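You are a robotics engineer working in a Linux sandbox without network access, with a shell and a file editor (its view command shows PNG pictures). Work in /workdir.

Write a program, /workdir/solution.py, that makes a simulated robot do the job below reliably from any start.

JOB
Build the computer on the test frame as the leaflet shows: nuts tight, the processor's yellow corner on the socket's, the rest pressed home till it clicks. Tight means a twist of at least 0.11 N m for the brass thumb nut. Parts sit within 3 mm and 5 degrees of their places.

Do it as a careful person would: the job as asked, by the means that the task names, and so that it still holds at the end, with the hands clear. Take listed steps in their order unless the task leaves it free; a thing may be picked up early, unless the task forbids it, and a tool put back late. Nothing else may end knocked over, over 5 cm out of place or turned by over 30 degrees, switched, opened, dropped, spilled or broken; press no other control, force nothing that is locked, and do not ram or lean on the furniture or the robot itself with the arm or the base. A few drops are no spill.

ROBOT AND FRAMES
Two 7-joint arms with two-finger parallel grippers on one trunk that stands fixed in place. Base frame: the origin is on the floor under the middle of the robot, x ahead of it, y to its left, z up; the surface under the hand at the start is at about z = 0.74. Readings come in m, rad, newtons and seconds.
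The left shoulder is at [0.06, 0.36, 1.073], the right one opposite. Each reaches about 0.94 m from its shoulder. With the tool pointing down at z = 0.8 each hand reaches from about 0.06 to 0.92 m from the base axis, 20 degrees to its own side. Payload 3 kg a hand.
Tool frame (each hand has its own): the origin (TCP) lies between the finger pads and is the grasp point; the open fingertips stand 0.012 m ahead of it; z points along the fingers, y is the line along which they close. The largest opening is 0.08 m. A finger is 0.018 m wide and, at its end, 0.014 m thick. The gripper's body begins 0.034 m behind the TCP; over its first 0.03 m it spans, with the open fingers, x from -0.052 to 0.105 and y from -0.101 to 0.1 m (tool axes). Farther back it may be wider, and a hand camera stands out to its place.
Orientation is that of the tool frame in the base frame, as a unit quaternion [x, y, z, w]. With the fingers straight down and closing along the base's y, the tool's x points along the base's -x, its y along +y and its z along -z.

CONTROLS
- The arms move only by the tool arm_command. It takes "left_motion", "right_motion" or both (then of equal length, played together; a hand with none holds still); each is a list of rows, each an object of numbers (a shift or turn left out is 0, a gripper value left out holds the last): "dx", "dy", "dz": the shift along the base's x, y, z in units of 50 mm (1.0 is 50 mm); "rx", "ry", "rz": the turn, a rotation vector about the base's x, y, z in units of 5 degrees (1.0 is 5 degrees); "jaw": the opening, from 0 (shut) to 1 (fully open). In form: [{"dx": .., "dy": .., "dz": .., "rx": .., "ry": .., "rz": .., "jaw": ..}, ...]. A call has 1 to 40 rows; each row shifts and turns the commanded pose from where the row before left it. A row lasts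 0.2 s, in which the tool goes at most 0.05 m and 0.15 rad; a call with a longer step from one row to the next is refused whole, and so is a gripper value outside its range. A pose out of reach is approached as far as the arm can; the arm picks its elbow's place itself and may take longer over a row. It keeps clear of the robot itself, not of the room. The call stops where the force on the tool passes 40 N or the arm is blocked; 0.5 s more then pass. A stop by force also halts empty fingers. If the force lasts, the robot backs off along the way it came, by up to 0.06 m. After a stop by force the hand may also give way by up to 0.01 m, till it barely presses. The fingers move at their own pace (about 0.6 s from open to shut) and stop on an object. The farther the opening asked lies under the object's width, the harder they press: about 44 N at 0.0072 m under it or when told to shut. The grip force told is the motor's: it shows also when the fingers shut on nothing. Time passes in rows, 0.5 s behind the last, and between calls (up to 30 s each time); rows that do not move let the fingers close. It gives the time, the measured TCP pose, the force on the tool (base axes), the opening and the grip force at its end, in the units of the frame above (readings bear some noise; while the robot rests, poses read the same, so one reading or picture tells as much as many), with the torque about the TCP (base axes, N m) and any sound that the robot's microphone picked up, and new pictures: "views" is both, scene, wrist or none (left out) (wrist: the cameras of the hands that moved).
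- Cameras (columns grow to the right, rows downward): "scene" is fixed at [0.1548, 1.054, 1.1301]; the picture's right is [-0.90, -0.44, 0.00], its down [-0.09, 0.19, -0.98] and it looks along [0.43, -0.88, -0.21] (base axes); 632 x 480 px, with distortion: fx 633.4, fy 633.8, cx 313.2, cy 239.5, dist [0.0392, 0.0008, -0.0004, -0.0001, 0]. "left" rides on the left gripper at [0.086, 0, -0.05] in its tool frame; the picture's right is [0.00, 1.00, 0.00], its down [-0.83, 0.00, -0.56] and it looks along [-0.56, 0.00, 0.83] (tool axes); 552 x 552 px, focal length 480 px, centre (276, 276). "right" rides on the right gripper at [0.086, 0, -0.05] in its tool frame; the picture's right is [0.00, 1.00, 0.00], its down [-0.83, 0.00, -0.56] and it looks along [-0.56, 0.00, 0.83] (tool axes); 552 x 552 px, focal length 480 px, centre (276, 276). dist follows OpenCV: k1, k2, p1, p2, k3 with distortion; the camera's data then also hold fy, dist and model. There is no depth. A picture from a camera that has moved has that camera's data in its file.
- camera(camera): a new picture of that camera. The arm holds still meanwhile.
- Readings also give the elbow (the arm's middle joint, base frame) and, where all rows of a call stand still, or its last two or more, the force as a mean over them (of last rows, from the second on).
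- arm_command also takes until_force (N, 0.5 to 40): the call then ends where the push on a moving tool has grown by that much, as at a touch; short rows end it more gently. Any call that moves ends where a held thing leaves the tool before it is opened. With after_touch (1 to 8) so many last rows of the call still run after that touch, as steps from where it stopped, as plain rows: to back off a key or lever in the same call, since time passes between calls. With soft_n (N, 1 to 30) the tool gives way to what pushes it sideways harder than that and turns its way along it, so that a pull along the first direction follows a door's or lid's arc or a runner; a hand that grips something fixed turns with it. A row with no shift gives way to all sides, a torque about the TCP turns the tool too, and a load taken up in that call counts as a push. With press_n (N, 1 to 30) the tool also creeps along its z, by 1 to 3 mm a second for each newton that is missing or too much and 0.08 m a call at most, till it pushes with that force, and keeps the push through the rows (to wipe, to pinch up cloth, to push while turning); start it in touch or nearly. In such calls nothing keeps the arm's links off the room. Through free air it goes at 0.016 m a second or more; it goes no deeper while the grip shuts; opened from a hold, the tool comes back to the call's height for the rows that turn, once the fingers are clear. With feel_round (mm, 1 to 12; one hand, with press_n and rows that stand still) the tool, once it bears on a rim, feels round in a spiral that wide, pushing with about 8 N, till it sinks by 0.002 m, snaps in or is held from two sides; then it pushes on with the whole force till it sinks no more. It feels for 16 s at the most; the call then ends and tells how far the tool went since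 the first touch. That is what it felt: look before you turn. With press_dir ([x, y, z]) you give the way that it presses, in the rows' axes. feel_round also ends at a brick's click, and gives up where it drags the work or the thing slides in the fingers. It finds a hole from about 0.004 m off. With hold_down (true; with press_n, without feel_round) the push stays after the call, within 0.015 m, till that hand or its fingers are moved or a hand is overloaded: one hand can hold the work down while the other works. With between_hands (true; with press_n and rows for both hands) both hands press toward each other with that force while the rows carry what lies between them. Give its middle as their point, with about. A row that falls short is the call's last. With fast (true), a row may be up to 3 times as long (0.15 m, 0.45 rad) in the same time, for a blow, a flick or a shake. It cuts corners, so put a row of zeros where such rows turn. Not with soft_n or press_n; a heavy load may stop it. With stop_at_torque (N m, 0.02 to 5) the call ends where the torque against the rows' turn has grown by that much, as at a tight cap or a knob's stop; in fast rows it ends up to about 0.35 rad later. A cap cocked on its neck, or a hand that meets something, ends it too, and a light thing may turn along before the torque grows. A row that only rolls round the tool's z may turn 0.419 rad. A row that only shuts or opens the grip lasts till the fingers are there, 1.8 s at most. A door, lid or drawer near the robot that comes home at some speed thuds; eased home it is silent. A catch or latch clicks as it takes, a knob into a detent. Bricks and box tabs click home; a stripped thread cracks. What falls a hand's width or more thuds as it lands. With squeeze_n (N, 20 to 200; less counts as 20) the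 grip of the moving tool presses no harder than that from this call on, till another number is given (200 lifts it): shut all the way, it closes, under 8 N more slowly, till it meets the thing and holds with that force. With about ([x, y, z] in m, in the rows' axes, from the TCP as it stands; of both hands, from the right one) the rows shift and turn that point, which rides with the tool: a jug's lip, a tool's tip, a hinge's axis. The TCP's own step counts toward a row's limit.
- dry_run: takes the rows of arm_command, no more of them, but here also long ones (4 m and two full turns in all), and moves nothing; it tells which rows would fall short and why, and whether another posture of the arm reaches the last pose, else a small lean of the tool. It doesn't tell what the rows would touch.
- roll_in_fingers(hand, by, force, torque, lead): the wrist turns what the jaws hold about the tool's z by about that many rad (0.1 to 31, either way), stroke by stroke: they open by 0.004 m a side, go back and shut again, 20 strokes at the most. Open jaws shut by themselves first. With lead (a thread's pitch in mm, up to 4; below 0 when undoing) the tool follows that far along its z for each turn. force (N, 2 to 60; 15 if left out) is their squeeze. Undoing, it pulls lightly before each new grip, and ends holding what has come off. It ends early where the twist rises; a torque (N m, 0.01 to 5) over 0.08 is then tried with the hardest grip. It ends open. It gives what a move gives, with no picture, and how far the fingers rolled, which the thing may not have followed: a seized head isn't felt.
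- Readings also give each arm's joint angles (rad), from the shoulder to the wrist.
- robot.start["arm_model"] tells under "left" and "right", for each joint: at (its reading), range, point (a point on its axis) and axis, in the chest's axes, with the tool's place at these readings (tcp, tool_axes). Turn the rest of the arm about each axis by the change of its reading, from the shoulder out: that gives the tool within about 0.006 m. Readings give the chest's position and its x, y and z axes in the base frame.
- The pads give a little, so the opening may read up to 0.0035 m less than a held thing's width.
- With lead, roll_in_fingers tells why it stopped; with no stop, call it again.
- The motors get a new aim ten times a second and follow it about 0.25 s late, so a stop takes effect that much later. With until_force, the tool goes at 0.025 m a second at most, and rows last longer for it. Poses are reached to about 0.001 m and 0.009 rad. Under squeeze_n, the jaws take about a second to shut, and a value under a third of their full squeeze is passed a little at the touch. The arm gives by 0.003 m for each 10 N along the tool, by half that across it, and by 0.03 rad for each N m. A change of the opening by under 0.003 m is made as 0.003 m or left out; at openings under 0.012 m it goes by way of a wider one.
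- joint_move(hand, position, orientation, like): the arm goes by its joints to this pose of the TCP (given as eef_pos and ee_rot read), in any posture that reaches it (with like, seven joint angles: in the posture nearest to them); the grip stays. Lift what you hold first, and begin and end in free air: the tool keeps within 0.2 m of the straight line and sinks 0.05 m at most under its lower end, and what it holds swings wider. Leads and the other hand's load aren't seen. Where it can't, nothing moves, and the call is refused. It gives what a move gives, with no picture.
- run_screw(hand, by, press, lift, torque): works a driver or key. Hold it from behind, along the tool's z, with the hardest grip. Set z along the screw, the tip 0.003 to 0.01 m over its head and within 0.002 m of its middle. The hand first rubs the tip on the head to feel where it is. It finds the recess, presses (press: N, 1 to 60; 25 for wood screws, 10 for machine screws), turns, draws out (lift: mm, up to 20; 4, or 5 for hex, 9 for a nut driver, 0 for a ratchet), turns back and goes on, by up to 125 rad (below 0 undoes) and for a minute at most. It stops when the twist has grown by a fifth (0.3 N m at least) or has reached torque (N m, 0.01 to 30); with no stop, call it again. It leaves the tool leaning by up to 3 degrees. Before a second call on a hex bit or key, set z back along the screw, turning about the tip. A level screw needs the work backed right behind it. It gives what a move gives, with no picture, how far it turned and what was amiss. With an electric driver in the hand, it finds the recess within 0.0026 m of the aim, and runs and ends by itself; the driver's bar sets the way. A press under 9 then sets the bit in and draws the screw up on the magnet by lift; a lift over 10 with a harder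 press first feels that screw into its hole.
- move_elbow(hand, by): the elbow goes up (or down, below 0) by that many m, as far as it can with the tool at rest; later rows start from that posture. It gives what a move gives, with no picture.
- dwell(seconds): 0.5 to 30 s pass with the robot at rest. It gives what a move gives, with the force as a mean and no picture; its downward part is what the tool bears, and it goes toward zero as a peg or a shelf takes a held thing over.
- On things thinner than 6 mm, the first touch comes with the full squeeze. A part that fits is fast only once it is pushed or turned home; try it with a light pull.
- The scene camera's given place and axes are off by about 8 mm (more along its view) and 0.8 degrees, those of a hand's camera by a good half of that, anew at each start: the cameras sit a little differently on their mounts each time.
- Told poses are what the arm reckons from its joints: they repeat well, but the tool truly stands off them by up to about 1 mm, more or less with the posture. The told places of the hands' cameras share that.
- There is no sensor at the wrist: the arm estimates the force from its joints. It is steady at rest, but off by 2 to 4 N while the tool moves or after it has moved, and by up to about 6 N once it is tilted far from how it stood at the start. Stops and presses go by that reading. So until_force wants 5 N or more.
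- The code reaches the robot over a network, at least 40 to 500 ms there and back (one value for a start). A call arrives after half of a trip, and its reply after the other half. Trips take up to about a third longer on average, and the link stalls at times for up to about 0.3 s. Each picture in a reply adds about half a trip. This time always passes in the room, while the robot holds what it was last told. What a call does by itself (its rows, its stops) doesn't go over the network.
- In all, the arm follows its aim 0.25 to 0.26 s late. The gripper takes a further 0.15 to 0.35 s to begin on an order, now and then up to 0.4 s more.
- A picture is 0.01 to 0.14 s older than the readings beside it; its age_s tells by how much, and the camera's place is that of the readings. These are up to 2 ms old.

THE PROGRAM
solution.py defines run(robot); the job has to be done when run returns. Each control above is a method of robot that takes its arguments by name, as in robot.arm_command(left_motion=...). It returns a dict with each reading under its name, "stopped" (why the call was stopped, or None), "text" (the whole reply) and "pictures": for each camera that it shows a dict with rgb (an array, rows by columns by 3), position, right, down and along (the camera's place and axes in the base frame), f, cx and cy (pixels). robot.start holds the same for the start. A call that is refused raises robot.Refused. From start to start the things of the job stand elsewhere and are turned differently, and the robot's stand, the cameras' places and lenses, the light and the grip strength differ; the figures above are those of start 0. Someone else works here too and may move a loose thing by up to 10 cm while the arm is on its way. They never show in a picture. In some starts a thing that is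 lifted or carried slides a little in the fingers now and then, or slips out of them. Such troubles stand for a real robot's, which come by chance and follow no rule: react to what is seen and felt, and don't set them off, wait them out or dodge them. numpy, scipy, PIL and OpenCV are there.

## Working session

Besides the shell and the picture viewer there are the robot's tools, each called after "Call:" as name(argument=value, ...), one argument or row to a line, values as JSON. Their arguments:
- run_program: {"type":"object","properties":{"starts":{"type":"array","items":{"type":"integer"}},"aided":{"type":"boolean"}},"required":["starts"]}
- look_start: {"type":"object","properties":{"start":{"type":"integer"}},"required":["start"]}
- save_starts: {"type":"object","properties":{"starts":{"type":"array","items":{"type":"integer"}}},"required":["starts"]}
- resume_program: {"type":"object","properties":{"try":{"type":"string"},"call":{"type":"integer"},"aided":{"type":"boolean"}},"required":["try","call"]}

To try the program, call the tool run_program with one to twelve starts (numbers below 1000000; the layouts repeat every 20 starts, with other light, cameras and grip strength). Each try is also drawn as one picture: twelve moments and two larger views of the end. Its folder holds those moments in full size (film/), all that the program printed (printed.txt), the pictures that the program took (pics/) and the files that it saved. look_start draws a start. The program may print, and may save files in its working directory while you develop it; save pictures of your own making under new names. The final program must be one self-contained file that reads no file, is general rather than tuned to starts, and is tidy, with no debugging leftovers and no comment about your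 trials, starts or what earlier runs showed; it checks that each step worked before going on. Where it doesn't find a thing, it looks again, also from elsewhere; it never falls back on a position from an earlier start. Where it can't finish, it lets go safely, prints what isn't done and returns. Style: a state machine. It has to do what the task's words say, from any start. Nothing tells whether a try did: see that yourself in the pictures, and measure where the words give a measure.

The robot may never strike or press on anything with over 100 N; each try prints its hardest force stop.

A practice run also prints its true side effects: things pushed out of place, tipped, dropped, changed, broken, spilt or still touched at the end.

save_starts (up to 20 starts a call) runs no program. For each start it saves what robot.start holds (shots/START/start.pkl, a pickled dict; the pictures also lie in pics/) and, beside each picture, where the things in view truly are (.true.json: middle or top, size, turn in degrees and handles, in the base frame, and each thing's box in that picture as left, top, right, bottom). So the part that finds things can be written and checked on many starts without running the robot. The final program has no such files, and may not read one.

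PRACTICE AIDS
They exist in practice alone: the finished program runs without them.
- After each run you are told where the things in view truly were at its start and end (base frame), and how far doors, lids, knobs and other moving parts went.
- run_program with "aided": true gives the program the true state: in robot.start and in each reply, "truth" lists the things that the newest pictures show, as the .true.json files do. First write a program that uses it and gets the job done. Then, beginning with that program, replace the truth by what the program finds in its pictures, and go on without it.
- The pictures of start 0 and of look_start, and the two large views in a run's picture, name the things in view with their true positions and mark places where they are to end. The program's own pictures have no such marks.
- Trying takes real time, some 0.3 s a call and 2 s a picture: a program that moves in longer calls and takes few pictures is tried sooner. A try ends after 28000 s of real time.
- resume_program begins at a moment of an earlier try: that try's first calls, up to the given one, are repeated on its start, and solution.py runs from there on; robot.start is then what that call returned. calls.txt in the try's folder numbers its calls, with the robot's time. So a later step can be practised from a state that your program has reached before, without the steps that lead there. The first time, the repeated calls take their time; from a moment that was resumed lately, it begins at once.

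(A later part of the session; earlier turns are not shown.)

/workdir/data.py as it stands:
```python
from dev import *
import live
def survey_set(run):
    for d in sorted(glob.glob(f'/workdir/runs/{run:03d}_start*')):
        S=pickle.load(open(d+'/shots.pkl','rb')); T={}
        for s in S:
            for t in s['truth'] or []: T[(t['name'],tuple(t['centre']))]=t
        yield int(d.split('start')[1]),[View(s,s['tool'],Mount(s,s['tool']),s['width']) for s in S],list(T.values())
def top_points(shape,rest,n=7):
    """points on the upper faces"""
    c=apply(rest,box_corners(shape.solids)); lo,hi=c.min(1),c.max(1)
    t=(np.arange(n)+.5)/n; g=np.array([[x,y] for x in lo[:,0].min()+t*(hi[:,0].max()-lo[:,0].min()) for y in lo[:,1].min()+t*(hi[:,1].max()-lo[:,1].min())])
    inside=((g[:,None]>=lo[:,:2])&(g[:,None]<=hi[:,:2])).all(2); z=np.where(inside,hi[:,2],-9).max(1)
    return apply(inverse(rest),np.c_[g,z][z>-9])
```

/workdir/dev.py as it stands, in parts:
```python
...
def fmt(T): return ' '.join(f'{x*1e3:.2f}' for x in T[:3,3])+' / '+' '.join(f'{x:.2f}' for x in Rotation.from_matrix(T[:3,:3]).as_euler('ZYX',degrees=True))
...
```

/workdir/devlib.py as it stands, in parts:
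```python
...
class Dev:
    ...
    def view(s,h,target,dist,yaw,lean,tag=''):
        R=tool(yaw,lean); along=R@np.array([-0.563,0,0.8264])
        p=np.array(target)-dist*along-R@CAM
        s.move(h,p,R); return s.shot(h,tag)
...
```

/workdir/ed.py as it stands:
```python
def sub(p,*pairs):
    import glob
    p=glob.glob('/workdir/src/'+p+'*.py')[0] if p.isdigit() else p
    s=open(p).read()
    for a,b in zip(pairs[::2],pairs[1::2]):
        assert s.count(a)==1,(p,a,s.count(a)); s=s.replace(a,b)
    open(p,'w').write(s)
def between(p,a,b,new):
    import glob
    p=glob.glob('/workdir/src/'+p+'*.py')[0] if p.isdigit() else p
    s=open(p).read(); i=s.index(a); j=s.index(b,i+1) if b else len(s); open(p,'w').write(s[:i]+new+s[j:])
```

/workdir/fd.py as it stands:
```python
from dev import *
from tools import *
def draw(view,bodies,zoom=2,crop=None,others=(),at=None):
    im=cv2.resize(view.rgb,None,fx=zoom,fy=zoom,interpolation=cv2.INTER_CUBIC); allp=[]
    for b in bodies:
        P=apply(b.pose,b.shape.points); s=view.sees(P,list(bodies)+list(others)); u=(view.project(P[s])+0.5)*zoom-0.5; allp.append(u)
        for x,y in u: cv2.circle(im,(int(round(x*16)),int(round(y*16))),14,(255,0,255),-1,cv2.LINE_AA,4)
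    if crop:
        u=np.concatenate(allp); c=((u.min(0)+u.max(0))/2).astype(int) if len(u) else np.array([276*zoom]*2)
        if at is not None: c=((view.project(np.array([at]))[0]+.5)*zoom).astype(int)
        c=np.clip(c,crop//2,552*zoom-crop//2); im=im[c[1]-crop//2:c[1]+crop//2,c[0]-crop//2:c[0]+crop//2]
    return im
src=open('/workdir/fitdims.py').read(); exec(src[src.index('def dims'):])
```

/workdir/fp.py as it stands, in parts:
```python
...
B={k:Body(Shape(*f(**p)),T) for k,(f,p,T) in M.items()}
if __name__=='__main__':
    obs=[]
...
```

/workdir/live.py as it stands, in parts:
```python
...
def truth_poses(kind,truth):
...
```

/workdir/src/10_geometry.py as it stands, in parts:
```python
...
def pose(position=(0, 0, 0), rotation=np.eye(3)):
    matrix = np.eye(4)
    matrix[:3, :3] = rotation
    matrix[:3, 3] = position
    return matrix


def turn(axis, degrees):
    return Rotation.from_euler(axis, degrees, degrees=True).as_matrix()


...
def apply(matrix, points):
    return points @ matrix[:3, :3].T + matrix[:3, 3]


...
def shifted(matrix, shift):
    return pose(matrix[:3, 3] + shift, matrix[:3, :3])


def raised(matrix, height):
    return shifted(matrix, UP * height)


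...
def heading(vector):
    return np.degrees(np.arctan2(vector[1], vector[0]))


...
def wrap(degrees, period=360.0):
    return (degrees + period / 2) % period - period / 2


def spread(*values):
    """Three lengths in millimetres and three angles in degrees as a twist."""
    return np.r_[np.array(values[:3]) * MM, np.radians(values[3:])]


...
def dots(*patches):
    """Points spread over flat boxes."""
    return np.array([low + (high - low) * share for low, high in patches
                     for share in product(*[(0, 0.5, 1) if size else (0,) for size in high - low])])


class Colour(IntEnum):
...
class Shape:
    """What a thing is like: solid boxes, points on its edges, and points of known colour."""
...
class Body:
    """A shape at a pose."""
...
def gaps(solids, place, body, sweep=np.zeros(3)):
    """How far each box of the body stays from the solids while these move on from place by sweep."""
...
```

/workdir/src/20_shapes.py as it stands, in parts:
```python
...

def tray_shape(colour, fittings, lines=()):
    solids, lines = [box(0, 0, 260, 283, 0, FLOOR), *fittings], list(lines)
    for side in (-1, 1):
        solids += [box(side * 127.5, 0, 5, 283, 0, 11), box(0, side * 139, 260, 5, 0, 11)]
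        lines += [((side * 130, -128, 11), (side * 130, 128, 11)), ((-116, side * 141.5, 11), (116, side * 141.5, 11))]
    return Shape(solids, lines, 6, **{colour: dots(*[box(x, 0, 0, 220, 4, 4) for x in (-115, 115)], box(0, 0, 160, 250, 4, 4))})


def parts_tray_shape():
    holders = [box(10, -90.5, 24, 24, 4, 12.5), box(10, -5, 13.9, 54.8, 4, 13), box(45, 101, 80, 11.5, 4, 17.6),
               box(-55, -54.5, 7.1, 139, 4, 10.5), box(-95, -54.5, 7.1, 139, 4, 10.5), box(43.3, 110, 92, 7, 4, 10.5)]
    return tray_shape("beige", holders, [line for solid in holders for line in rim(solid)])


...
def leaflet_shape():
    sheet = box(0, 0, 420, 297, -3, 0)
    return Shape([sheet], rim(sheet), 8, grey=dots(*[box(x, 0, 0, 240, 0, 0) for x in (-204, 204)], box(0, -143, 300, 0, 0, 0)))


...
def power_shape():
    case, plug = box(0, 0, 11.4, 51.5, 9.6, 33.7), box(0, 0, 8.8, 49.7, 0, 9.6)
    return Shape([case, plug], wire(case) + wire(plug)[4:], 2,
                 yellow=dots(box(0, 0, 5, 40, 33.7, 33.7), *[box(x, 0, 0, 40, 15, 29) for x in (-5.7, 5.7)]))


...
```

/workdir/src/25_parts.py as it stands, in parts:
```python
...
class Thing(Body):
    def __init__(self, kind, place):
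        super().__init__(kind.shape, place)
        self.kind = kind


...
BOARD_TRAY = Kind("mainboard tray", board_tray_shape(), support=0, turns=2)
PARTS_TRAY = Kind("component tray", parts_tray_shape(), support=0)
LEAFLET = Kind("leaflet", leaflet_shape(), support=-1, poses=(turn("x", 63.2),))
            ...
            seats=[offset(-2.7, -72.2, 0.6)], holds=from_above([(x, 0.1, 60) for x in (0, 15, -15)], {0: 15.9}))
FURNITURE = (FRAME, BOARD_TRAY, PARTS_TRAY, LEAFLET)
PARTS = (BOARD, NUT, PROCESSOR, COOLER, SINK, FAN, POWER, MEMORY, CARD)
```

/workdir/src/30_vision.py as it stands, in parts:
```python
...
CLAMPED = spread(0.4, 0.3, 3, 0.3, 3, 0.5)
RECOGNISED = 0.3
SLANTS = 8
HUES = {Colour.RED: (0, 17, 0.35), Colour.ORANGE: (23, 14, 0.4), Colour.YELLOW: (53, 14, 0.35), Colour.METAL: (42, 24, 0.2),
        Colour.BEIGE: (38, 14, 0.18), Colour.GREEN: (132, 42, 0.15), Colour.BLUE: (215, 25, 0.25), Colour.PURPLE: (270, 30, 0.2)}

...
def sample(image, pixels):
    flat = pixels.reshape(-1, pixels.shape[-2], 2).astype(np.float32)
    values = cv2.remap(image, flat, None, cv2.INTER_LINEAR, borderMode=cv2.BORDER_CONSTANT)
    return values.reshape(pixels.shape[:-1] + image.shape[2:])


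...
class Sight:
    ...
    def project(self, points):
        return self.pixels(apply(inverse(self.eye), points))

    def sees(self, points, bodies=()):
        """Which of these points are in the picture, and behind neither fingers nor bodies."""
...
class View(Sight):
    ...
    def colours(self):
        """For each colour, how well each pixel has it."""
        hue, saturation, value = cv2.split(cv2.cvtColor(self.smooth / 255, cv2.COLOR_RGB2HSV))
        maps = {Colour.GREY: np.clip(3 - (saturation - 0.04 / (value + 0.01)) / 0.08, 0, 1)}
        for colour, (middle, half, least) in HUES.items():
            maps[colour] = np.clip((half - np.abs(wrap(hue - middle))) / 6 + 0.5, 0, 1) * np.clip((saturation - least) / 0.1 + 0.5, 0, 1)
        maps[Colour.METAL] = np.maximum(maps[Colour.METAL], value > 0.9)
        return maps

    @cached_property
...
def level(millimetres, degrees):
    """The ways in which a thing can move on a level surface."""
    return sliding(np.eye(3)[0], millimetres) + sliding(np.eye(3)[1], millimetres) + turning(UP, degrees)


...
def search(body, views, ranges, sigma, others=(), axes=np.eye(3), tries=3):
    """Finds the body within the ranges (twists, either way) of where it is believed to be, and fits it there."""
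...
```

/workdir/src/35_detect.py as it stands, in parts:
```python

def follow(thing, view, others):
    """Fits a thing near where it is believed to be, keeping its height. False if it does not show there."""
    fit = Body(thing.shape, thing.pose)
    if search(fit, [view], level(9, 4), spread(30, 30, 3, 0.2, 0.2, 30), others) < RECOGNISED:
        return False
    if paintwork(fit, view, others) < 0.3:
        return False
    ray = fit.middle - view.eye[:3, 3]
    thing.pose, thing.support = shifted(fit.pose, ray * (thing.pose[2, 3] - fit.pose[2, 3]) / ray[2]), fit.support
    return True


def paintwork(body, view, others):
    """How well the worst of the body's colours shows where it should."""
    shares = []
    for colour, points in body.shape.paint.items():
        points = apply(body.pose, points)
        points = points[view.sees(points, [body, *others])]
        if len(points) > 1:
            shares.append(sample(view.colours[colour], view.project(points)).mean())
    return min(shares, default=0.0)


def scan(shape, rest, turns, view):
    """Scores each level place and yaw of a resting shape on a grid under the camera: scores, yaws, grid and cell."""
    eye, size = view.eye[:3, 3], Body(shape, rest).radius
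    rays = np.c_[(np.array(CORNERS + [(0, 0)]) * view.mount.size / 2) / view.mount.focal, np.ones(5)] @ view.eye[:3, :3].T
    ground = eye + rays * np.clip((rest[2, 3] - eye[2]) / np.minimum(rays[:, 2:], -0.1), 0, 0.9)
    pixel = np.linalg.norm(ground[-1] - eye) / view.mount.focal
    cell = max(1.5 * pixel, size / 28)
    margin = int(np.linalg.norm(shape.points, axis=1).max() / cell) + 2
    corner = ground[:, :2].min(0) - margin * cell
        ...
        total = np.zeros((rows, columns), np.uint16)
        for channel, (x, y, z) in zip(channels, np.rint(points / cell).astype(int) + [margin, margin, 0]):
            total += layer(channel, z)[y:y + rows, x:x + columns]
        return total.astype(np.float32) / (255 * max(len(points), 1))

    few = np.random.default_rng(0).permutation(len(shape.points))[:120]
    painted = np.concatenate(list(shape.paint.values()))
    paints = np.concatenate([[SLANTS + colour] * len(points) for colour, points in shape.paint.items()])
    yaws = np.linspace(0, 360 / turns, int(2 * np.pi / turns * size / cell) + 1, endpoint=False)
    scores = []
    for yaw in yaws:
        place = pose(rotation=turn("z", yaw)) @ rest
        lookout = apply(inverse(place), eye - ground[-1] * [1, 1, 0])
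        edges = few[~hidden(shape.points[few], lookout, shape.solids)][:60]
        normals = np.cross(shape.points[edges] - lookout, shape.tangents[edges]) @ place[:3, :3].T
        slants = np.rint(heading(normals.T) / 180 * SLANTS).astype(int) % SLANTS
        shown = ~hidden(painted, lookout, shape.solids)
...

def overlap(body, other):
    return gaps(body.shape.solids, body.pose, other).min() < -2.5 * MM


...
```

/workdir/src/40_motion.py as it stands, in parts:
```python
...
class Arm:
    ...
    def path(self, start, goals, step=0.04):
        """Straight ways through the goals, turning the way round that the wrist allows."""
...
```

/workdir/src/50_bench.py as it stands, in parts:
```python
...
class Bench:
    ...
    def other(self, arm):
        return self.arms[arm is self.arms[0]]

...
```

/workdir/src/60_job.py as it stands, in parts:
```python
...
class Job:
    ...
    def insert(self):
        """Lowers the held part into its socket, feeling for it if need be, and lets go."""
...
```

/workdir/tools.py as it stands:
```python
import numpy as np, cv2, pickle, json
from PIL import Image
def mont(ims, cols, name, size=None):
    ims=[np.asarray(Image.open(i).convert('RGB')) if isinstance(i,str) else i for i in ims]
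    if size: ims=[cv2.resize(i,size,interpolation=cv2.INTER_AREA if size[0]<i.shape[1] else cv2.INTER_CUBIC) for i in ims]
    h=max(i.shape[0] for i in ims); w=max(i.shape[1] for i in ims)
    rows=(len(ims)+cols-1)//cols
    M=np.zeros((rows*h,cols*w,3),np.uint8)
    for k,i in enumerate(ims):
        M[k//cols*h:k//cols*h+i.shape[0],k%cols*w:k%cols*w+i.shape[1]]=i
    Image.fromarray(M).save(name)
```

View /workdir/tmp/a.png

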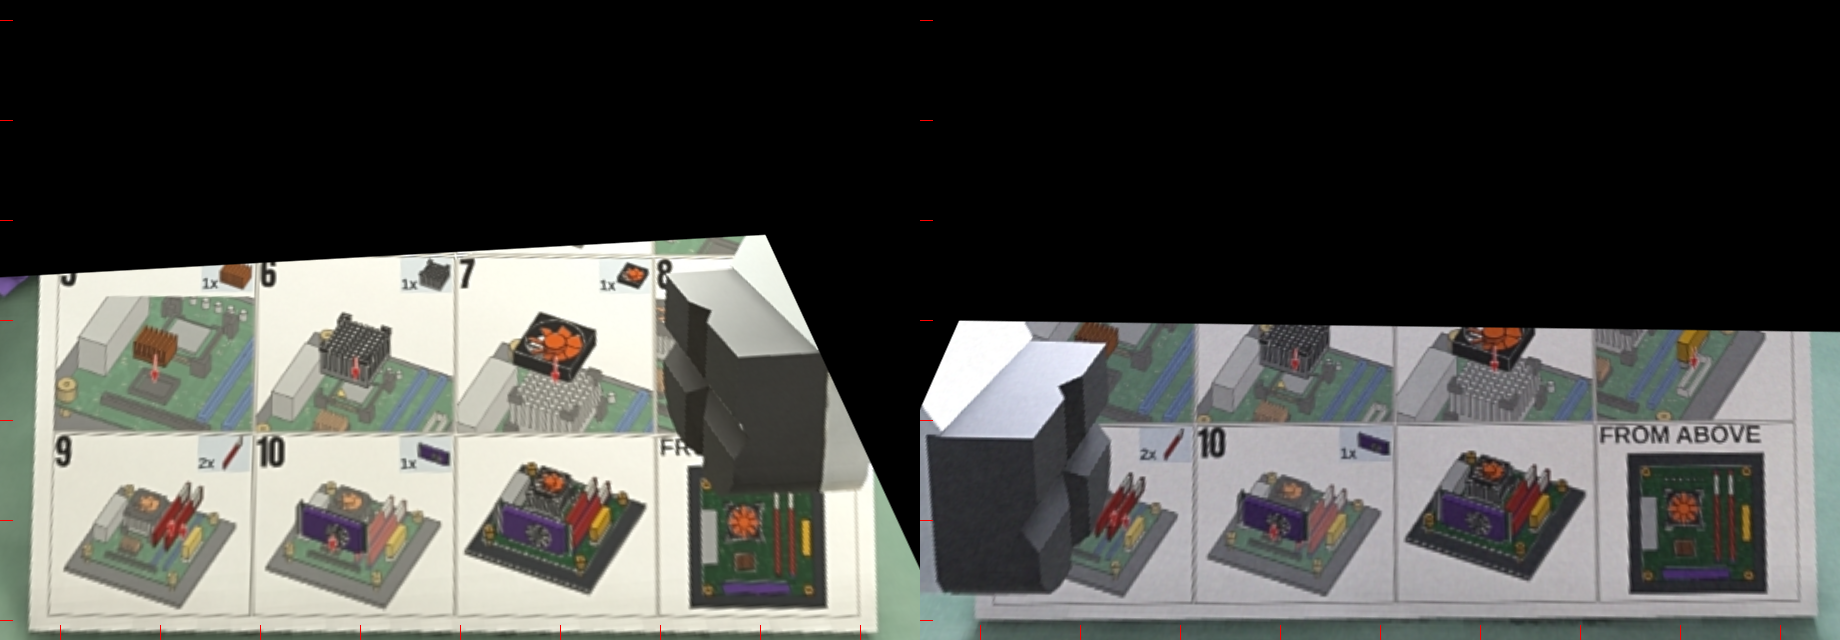

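```bash
cd /workdir && python3 - <<'E'
from ed import *
sub('20','''    return Shape([sheet], rim(sheet), 8,''','''    grid = [((x, -140, 0), (x, 127, 0)) for x in (-100, 0, 100)] + [((-200, y, 0), (200, y, 0)) for y in (-50, 38.5)]
    return Shape([sheet], rim(sheet) + grid, 8,''',
'for x in (-5.7, 5.7)]))','for x in (-5.7, 5.7)]),\n                 grey=dots(*[box(x, 0, 0, 40, 3, 6) for x in (-4.4, 4.4)]) if PLUG_PAINT else np.zeros((0,3)))')
sub('20',' if PLUG_PAINT else np.zeros((0,3))','')
sub('25','''        self.kind = kind
''','''        self.kind, self.score = kind, 0.0
''')
between('35','def follow','def scan','''def follow(thing, view, others):
    """Fits a thing near where it is believed to be, keeping its height, and scores how well it shows there."""
    fit = Body(thing.shape, thing.pose)
    search(fit, [view], level(9, 4), spread(30, 30, 3, 0.2, 0.2, 30), others)
    thing.score = fit.support * paintwork(fit, view, others)
    if fit.support < RECOGNISED or thing.score < LIKELY:
        thing.score = 0.0
    else:
        ray = fit.middle - view.eye[:3, 3]
        thing.pose = shifted(fit.pose, ray * (thing.pose[2, 3] - fit.pose[2, 3]) / ray[2])
    return thing.score


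def paintwork(body, view, others):
    """How well the worst of the body's colours shows where it should."""
    shares = []
    for colour, points in body.shape.paint.items():
        points = apply(body.pose, points)
        points = points[view.sees(points, [body, *others])]
        if len(points) > 2:
            shares.append(sample(view.colours[colour], view.project(points)).mean())
    return min(1.0, 1.25 * min(shares, default=0.0))


''')
between('35','def overlap','','''def clash(thing, other):
    """Whether two things cannot both be where they seem to be."""
    if (thing.kind in TRAYS) != (other.kind in TRAYS) and (thing.kind in PARTS or other.kind in PARTS):
        return False
    return gaps(thing.shape.solids, thing.pose, other).min() < -2.5 * MM


def detect(kind, view, table, others):
    """All that looks like a thing of that kind in the picture."""
    found = []
    for rest in kind.rests:
        rest = raised(rest, table)
        scores, yaws, corner, cell = scan(kind.shape, rest, kind.turns if rest[2, 2] > 0.9 else 1, view)
        for _ in range(4 + 2 * len(kind.seats)):
            k, row, column = np.unravel_index(scores.argmax(), scores.shape)
            if scores[k, row, column] < 0.5:
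                break
            scores[np.arange(k - 4, k + 5) % len(yaws), max(row - 5, 0):row + 6, max(column - 5, 0):column + 6] = 0
            thing = Thing(kind, pose([*corner + [column * cell, row * cell], 0], turn("z", yaws[k])) @ rest)
            if follow(thing, view, others) and view.sees(thing.points).mean() > 0.7:
                found.append(thing)
    return found


def likeliest(things, wanted):
    """The best-scored things that can all be there together, no more of each kind than wanted."""
    kept = []
    for thing in sorted(things, key=lambda thing: -thing.score):
        if sum(other.kind is thing.kind for other in kept) < wanted(thing.kind) and not any(clash(thing, other) for other in kept):
            kept.append(thing)
    return kept
''')
sub('35','yaws = np.linspace(0, 360 / turns, int(2 * np.pi / turns * size / cell) + 1, endpoint=False)','yaws = FACING_ROBOT + np.linspace(-180, 180, int(2 * np.pi / turns * size / cell) + 1, endpoint=False) / turns')
sub('30','RECOGNISED = 0.3\n','RECOGNISED = 0.3\nLIKELY, SURE = 0.2, 0.36\nFACING_ROBOT = -90.0\n')
sub('25','FURNITURE = (FRAME, BOARD_TRAY, PARTS_TRAY, LEAFLET)','TRAYS = (BOARD_TRAY, PARTS_TRAY)\nFURNITURE = (FRAME, *TRAYS, LEAFLET)')
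E
cat > td.py <<'E'
import sys; sys.path.insert(0,'/workdir')
from data import *
cv2.setNumThreads(1)
FP=[]
def right(k,f,G):
    return [i for i,Ts in enumerate(G) for p in Ts if np.linalg.norm(Body(k.shape,p).middle-f.middle)<.022 and (k is NUT or np.degrees(np.arccos(np.clip(p[:3,2]@f.pose[:3,2],-1,1)))<10 and (abs(f.pose[2,2])<.3 or abs(wrap(heading(p[:3,0])-heading(f.pose[:3,0]),360/k.turns))<4))]
def evaluate(sets,kinds):
    R={k.name:dict(hit=[],miss=[],fp=[]) for k in kinds}
    for st,views,T in sets:
        for vi,v in enumerate(views):
            A=likeliest([f for k in kinds for f in detect(k,v,.74,[])],lambda k:max(1,len(k.seats)))
            for k in kinds:
                r=R[k.name]; G=live.truth_poses(k,T); used=set()
                for f in A:
                    if f.kind is not k: continue
                    ok=right(k,f,G); used|=set(ok)
                    if not ok and G: FP.append((float(f.score),k.name,v,f))
                    if ok or G: r['hit' if ok else 'fp'].append((round(float(f.score),2),st,vi))
                for i,Ts in enumerate(G):
                    if i not in used and v.sees(Body(k.shape,Ts[0]).points).mean()>.85: r['miss'].append((st,vi))
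    for n,r in R.items():
        h=np.array(r['hit']).reshape(-1,3)
        print(f"{n}: hit {len(h)}",np.percentile(h[:,0],[0,10,50]).round(2) if len(h) else '',f"miss {len(r['miss'])}",r['miss'][:6],f"fp {len(r['fp'])}",sorted(r['fp'],reverse=True)[:4])
if __name__=='__main__':
    part=int(sys.argv[2]); ks=PARTS+FURNITURE
    evaluate((s for s in survey_set(int(sys.argv[1])) if s[0]%2==part),ks)
    from fd import draw,mont
    ims=[]
    for s,n,v,f in sorted(FP,key=lambda x:-x[0])[:24]:
        r=int(np.clip(np.ptp(v.project(f.points),axis=0).max()*2*1.6,200,1104))//2*2
        im=cv2.resize(draw(v,[f],crop=r),(260,260),interpolation=cv2.INTER_AREA); cv2.putText(im,f'{n[:14]} {s:.2f}',(2,14),0,.5,(255,255,255)); ims.append(im)
    if ims: mont(ims,6,f'tmp/fp{part}.png')
E
pkill -f td.py; time (python3 td.py 26 0 > tmp/o1 2>&1 & python3 td.py 26 1; wait); cat tmp/o1
```

```text
mainboard: hit 16 [0.31 0.44 0.55] miss 0 [] fp 0 []
thumb nut: hit 82 [0.31 0.36 0.48] miss 3 [(21, 4), (21, 4), (21, 4)] fp 11 [(0.35, 21, 3), (0.33, 27, 6), (0.33, 23, 6), (0.32, 27, 1)]
processor: hit 18 [0.53 0.61 0.7 ] miss 0 [] fp 0 []
chipset cooler: hit 22 [0.54 0.69 0.76] miss 0 [] fp 1 [(0.25, 27, 4)]
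heat sink: hit 12 [0.44 0.47 0.58] miss 0 [] fp 0 []
fan: hit 12 [0.48 0.55 0.68] miss 0 [] fp 3 [(0.36, 31, 1), (0.26, 29, 1), (0.22, 27, 4)]
power module: hit 15 [0.45 0.49 0.59] miss 4 [(23, 6), (25, 6), (29, 6), (31, 6)] fp 0 []
memory module: hit 44 [0.44 0.52 0.62] miss 0 [] fp 0 []
graphics card: hit 6 [0.35 0.36 0.39] miss 0 [] fp 0 []
test frame: hit 6 [0.43 0.46 0.53] miss 0 [] fp 1 [(0.39, 21, 4)]
mainboard tray: hit 11 [0.42 0.51 0.65] miss 1 [(23, 2)] fp 9 [(0.37, 23, 6), (0.35, 23, 2), (0.32, 25, 6), (0.26, 31, 6)]
component tray: hit 4 [0.29 0.3  0.33] miss 3 [(21, 3), (23, 3), (31, 3)] fp 6 [(0.35, 31, 3), (0.35, 21, 3), (0.34, 23, 3), (0.34, 21, 5)]
leaflet: hit 0  miss 0 [] fp 5 [(0.83, 21, 2), (0.68, 25, 2), (0.68, 21, 1), (0.65, 27, 3)]
mainboard: hit 18 [0.3  0.45 0.58] miss 0 [] fp 0 []
thumb nut: hit 88 [0.35 0.41 0.52] miss 1 [(20, 1)] fp 15 [(0.36, 24, 6), (0.36, 20, 7), (0.35, 22, 1), (0.33, 32, 6)]
processor: hit 20 [0.55 0.57 0.64] miss 0 [] fp 0 []
chipset cooler: hit 17 [0.39 0.59 0.74] miss 1 [(20, 5)] fp 3 [(0.45, 20, 5), (0.31, 28, 5), (0.25, 32, 4)]
heat sink: hit 12 [0.42 0.46 0.58] miss 1 [(28, 5)] fp 0 []
fan: hit 13 [0.41 0.49 0.61] miss 0 [] fp 0 []
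power module: hit 17 [0.42 0.47 0.57] miss 2 [(24, 6), (32, 6)] fp 0 []
memory module: hit 43 [0.35 0.45 0.58] miss 0 [] fp 0 []
graphics card: hit 8 [0.32 0.33 0.38] miss 0 [] fp 2 [(0.46, 32, 1), (0.26, 28, 4)]
test frame: hit 7 [0.31 0.38 0.45] miss 0 [] fp 0 []
mainboard tray: hit 13 [0.56 0.58 0.64] miss 0 [] fp 13 [(0.63, 20, 7), (0.53, 20, 6), (0.48, 28, 3), (0.46, 20, 5)]
component tray: hit 5 [0.3  0.33 0.37] miss 3 [(20, 2), (20, 5), (28, 3)] fp 0 []
leaflet: hit 0  miss 0 [] fp 0 []
real	5m39.837s
user	10m38.894s
sys	0m12.979s
```

View /workdir/tmp/fp0.png

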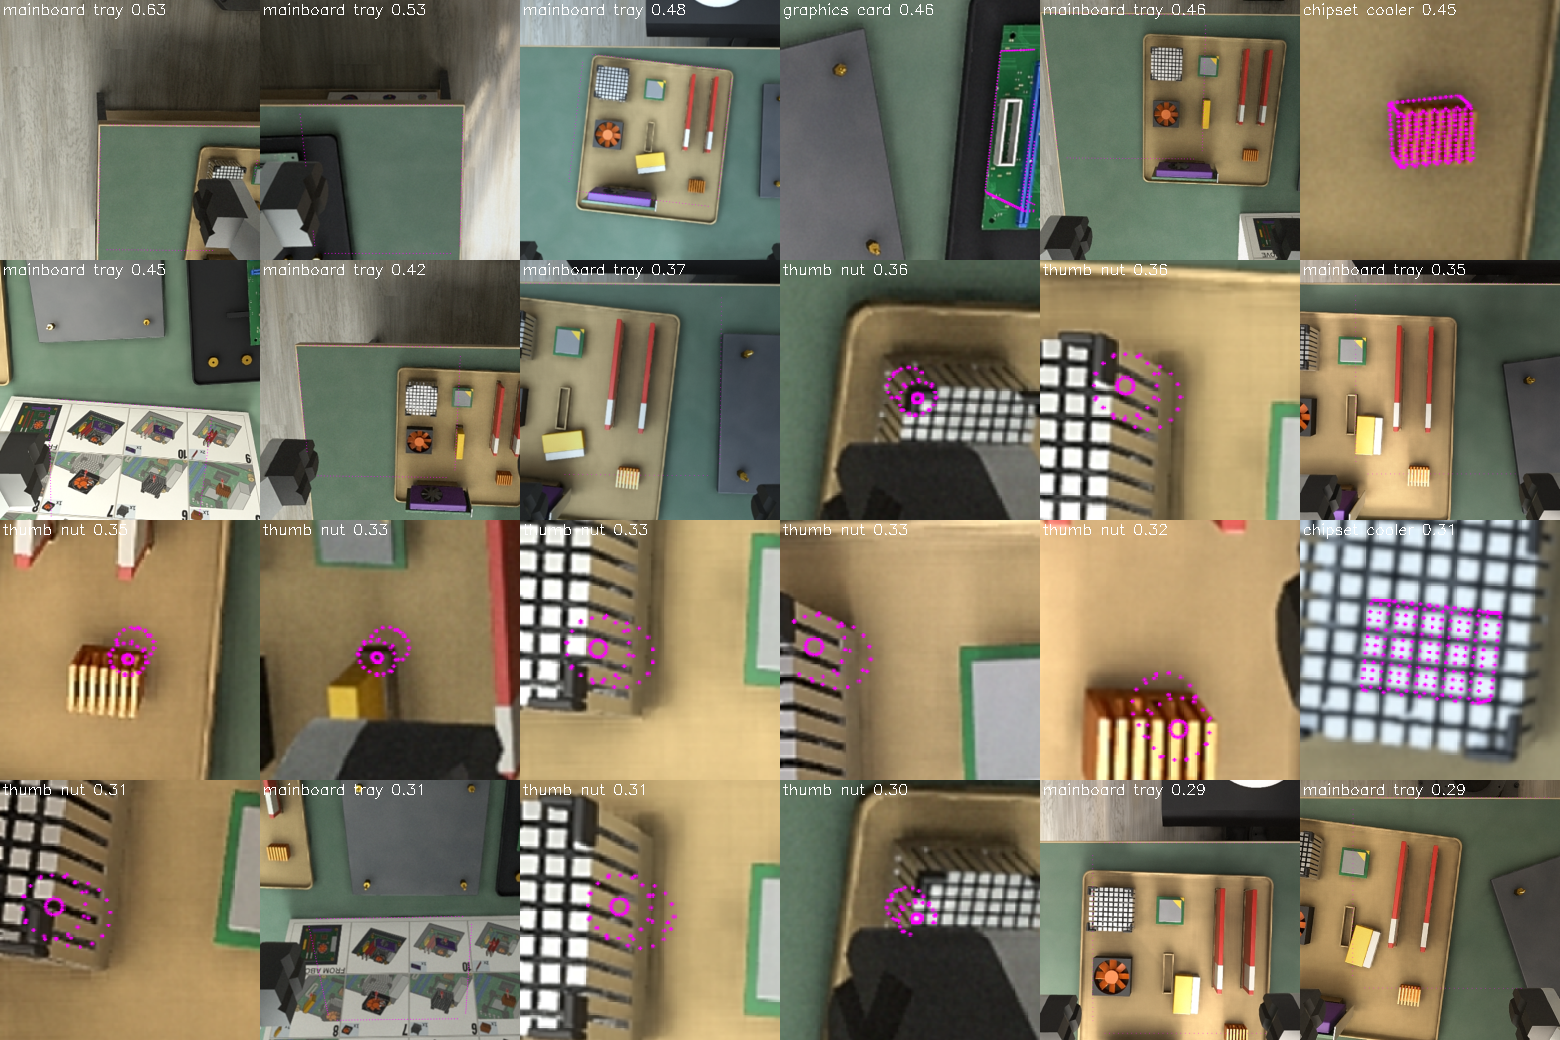

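```bash
cd /workdir && python3 - <<'E'
from ed import *
sub('20',',\n                 grey=dots(*[box(x, 0, 0, 40, 3, 6) for x in (-4.4, 4.4)]))',')',
'def tray_shape(colour, fittings, lines=()):','def tray_shape(colour, fittings):','*fittings], list(lines)','*fittings], []',', [line for solid in holders for line in rim(solid)])',')')
sub('25','parts_tray_shape(), support=0)','parts_tray_shape(), support=0, turns=2)')
sub('30','''        maps = {Colour.GREY: np.clip(3 - (saturation - 0.04 / (value + 0.01)) / 0.08, 0, 1)}
''','''        tint, maps = saturation - 0.03 / (value + 0.01), {}
''','''        return maps
''','''        maps[Colour.GREY] = np.clip(3 - tint / 0.08 - 1.4 * maps[Colour.GREEN], 0, 1)
        return maps
''')
E
cat > tmp/a.py <<'E'
import sys; sys.path.insert(0,'/workdir')
from data import *
from fd import draw,mont
ims=[]
for st,views,T in survey_set(26):
    if st in (21,25,27):
        for vi in {21:(2,1),25:(2,),27:(3,)}[st]:
            v=views[vi]
            for f in likeliest(detect(LEAFLET,v,.74,[]),lambda k:1):
                print(fmt(f.pose),f.score,v.sees(f.points,[f]).mean()); ims.append(cv2.resize(draw(v,[f]),(500,500),interpolation=cv2.INTER_AREA))
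mont(ims,4,'tmp/a.png')
E
python3 tmp/a.py
```

```text
264.06 139.13 872.90 / -90.01 0.00 63.39 0.8253496049664993 0.8090185676392573
537.13 -100.03 872.90 / 93.83 -0.00 63.25 0.6776865061091224 0.843501326259947
259.72 160.82 872.90 / -89.83 0.00 63.36 0.675041400733487 0.8116710875331565
269.26 -194.92 872.90 / -89.98 0.00 63.31 0.6501943487976822 0.713527851458886
```

View /workdir/tmp/a.png

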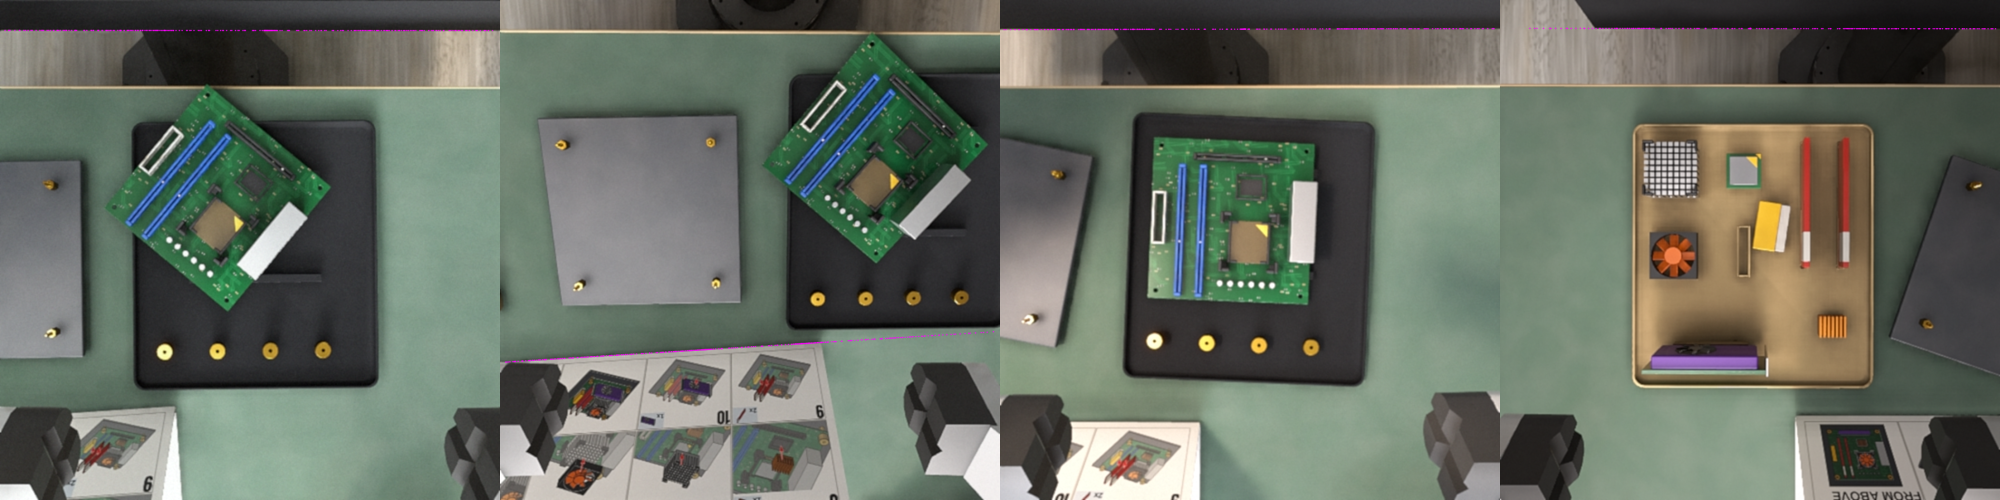

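```bash
cd /workdir && ls && wc -l src/*.py *.py && cat src/10_geometry.py
```

```text
__pycache__
ba0.py
data.py
dev.py
devlib.py
ed.py
ex.py
fb.py
fc.py
fc2.py
fd.py
fg.py
fitdims.py
fp.py
fp2.py
fp3.py
ft.py
last.sh
lg.sh
live.py
old
ortho.py
pics
runs
shots
solution.py
src
start0
t1.py
td.py
tmp
tools.py
truth.py
   218 src/10_geometry.py
   153 src/20_shapes.py
    98 src/25_parts.py
   253 src/30_vision.py
   103 src/35_detect.py
   132 src/40_motion.py
   170 src/50_bench.py
   454 src/60_job.py
    36 ba0.py
    14 data.py
    55 dev.py
    51 devlib.py
    11 ed.py
    38 ex.py
    29 fb.py
    20 fc.py
    19 fc2.py
    13 fd.py
    18 fg.py
    44 fitdims.py
    62 fp.py
    14 fp2.py
    17 fp3.py
    14 ft.py
   104 live.py
    21 ortho.py
    14 solution.py
     9 t1.py
    32 td.py
    11 tools.py
    23 truth.py
  2250 total
"""Builds the computer on the test frame, step by step as its leaflet shows."""

import re
from collections import namedtuple
from copy import copy
from dataclasses import dataclass, replace
from enum import Enum, IntEnum, auto
from functools import cached_property, lru_cache
from itertools import product

import cv2
import numpy as np
from scipy.optimize import least_squares
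from scipy.spatial.transform import Rotation

MM = 0.001
UP = np.array([0.0, 0.0, 1.0])
DOWN = np.diag([-1.0, 1.0, -1.0])


class Trouble(Exception):
    """A step did not work out as expected."""


# ---------------------------------------------------------------- geometry

def pose(position=(0, 0, 0), rotation=np.eye(3)):
    matrix = np.eye(4)
    matrix[:3, :3] = rotation
    matrix[:3, 3] = position
    return matrix


def turn(axis, degrees):
    return Rotation.from_euler(axis, degrees, degrees=True).as_matrix()


def spin(vector):
    return Rotation.from_rotvec(vector).as_matrix()


def facing(yaw, lean=0.0):
    """Fingers down, the camera looking along yaw; with lean it looks more steeply down."""
    return turn("z", yaw) @ turn("y", lean) @ DOWN


def offset(x=0.0, y=0.0, z=0.0, yaw=0.0):
    """A pose given in millimetres and degrees."""
    return pose(np.array([x, y, z]) * MM, turn("z", yaw))


def inverse(matrix):
    return pose(-matrix[:3, :3].T @ matrix[:3, 3], matrix[:3, :3].T)


def apply(matrix, points):
    return points @ matrix[:3, :3].T + matrix[:3, 3]


def nudged(matrix, twist):
    """The pose shifted and turned about its own origin, along the outer axes."""
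    return pose(matrix[:3, 3] + twist[:3], spin(twist[3:]) @ matrix[:3, :3])


def difference(goal, start):
    """The twist that nudges start into goal."""
    rotation = Rotation.from_matrix(goal[:3, :3] @ start[:3, :3].T)
    return np.r_[goal[:3, 3] - start[:3, 3], rotation.as_rotvec()]


def shifted(matrix, shift):
    return pose(matrix[:3, 3] + shift, matrix[:3, :3])


def raised(matrix, height):
    return shifted(matrix, UP * height)


def apart(one, other):
    """The level distance between two poses."""
    return np.linalg.norm(one[:2, 3] - other[:2, 3])


def tilt(matrix):
    return np.degrees(np.arccos(np.clip(matrix[2, 2], -1, 1)))


def heading(vector):
    return np.degrees(np.arctan2(vector[1], vector[0]))


def levelled(matrix):
    return pose(matrix[:3, 3], turn("z", heading(matrix[:3, 0])))


def tool_yaw(tool):
    """How far a tool pose is turned about the vertical, whatever its lean."""
    _, _, z, w = Rotation.from_matrix(tool[:3, :3] @ DOWN).as_quat()
    return wrap(2 * np.degrees(np.arctan2(z, w)))


def wrap(degrees, period=360.0):
    return (degrees + period / 2) % period - period / 2


def spread(*values):
    """Three lengths in millimetres and three angles in degrees as a twist."""
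    return np.r_[np.array(values[:3]) * MM, np.radians(values[3:])]


# ---------------------------------------------------------------- shapes (mm)

def box(x, y, size_x, size_y, low, high):
    return np.array([[x - size_x / 2, y - size_y / 2, low], [x + size_x / 2, y + size_y / 2, high]], float)


def loop(*corners):
    return [(corners[i - 1], corners[i]) for i in range(len(corners))]


def rim(solid, level=1):
    """The upper (or lower) four edges of a box."""
    (x0, y0, _), (x1, y1, _) = solid
    z = solid[level][2]
    return loop((x0, y0, z), (x1, y0, z), (x1, y1, z), (x0, y1, z))


def wire(solid):
    top, bottom = rim(solid), rim(solid, 0)
    return top + bottom + [(a[0], b[0]) for a, b in zip(top, bottom)]


def rectangle(x, y, size_x, size_y, z):
    return rim(box(x, y, size_x, size_y, z, z))


def circle(x, y, radius, z, count=16):
    """Short tangents all round a level circle."""
    lines = []
    for angle in np.arange(count) * 2 * np.pi / count:
        c, s = np.cos(angle), np.sin(angle)
        middle, half = np.array([x + radius * c, y + radius * s, z]), np.array([-s, c, 0]) * 0.1
        lines.append((middle - half, middle + half))
    return lines


def dots(*patches):
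    """Points spread over flat boxes."""
    return np.array([low + (high - low) * share for low, high in patches
                     for share in product(*[(0, 0.5, 1) if size else (0,) for size in high - low])])


class Colour(IntEnum):
    GREY, RED, ORANGE, YELLOW, METAL, BEIGE, GREEN, BLUE, PURPLE = range(9)


class Shape:
    """What a thing is like: solid boxes, points on its edges, and points of known colour."""

    def __init__(self, solids, lines=(), step=2.5, **paint):
        self.solids = np.array(solids, float).reshape(-1, 2, 3) * MM
        self.paint = {Colour[name.upper()]: points * MM for name, points in paint.items()}
        points, tangents = [], []
        for start, end in np.array(lines, float):
            length = np.linalg.norm(end - start)
            count = max(1, int(length / step + 0.01))
            points += [start + (end - start) * (i + 0.5) / count for i in range(count)]
            tangents += [(end - start) / length] * count
        self.points, self.tangents = np.array(points) * MM, np.array(tangents)


class Body:
    """A shape at a pose."""

    def __init__(self, shape, place):
        self.shape, self.pose = shape, place
        self.support = self.weakest = 0.0

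    @property
    def points(self):
        return apply(self.pose, self.shape.points)

    @property
    def middle(self):
        return self.points.mean(0)

    @property
    def radius(self):
        return np.sqrt(self.shape.points.var(0).sum())


def box_corners(solids):
    return np.array([[solids[:, i, 0], solids[:, j, 1], solids[:, k, 2]] for i, j, k in product((0, 1), repeat=3)]).transpose(2, 0, 1)


def gaps(solids, place, body, sweep=np.zeros(3)):
    """How far each box of the body stays from the solids while these move on from place by sweep."""
    between = inverse(place) @ body.pose
    theirs = between[:3, :3].T
    axes = np.r_[np.eye(3), theirs, np.cross(np.eye(3)[:, None], theirs).reshape(-1, 3)]
    lengths = np.linalg.norm(axes, axis=1)
    axes = (axes[lengths > 0.01] / lengths[lengths > 0.01, None]).T
    way = sweep @ place[:3, :3] @ axes / 2
    middles = (solids.mean(1) @ axes + way)[:, None] - apply(between, body.shape.solids.mean(1)) @ axes
    halves = (np.ptp(solids, axis=1) @ np.abs(axes))[:, None] + np.ptp(body.shape.solids, axis=1) @ np.abs(theirs @ axes)
    return (np.abs(middles) - halves / 2 - np.abs(way)).max(2).min(0)


def hidden(points, eye, solids, margin=-0.15 * MM):
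    """Which points have one of the boxes between them and the eye (all in one frame)."""
    if not len(solids):
        return np.zeros(len(points), bool)
    ray = eye - points
    scale = 1 / np.where(np.abs(ray) < 1e-9, 1e-9, ray)
    a = (solids[:, None, 0] - margin - points) * scale
    b = (solids[:, None, 1] + margin - points) * scale
    enter, leave = np.minimum(a, b).max(2), np.maximum(a, b).min(2)
    return ((enter < leave) & (leave > 0) & (enter < 1)).any(0)
```

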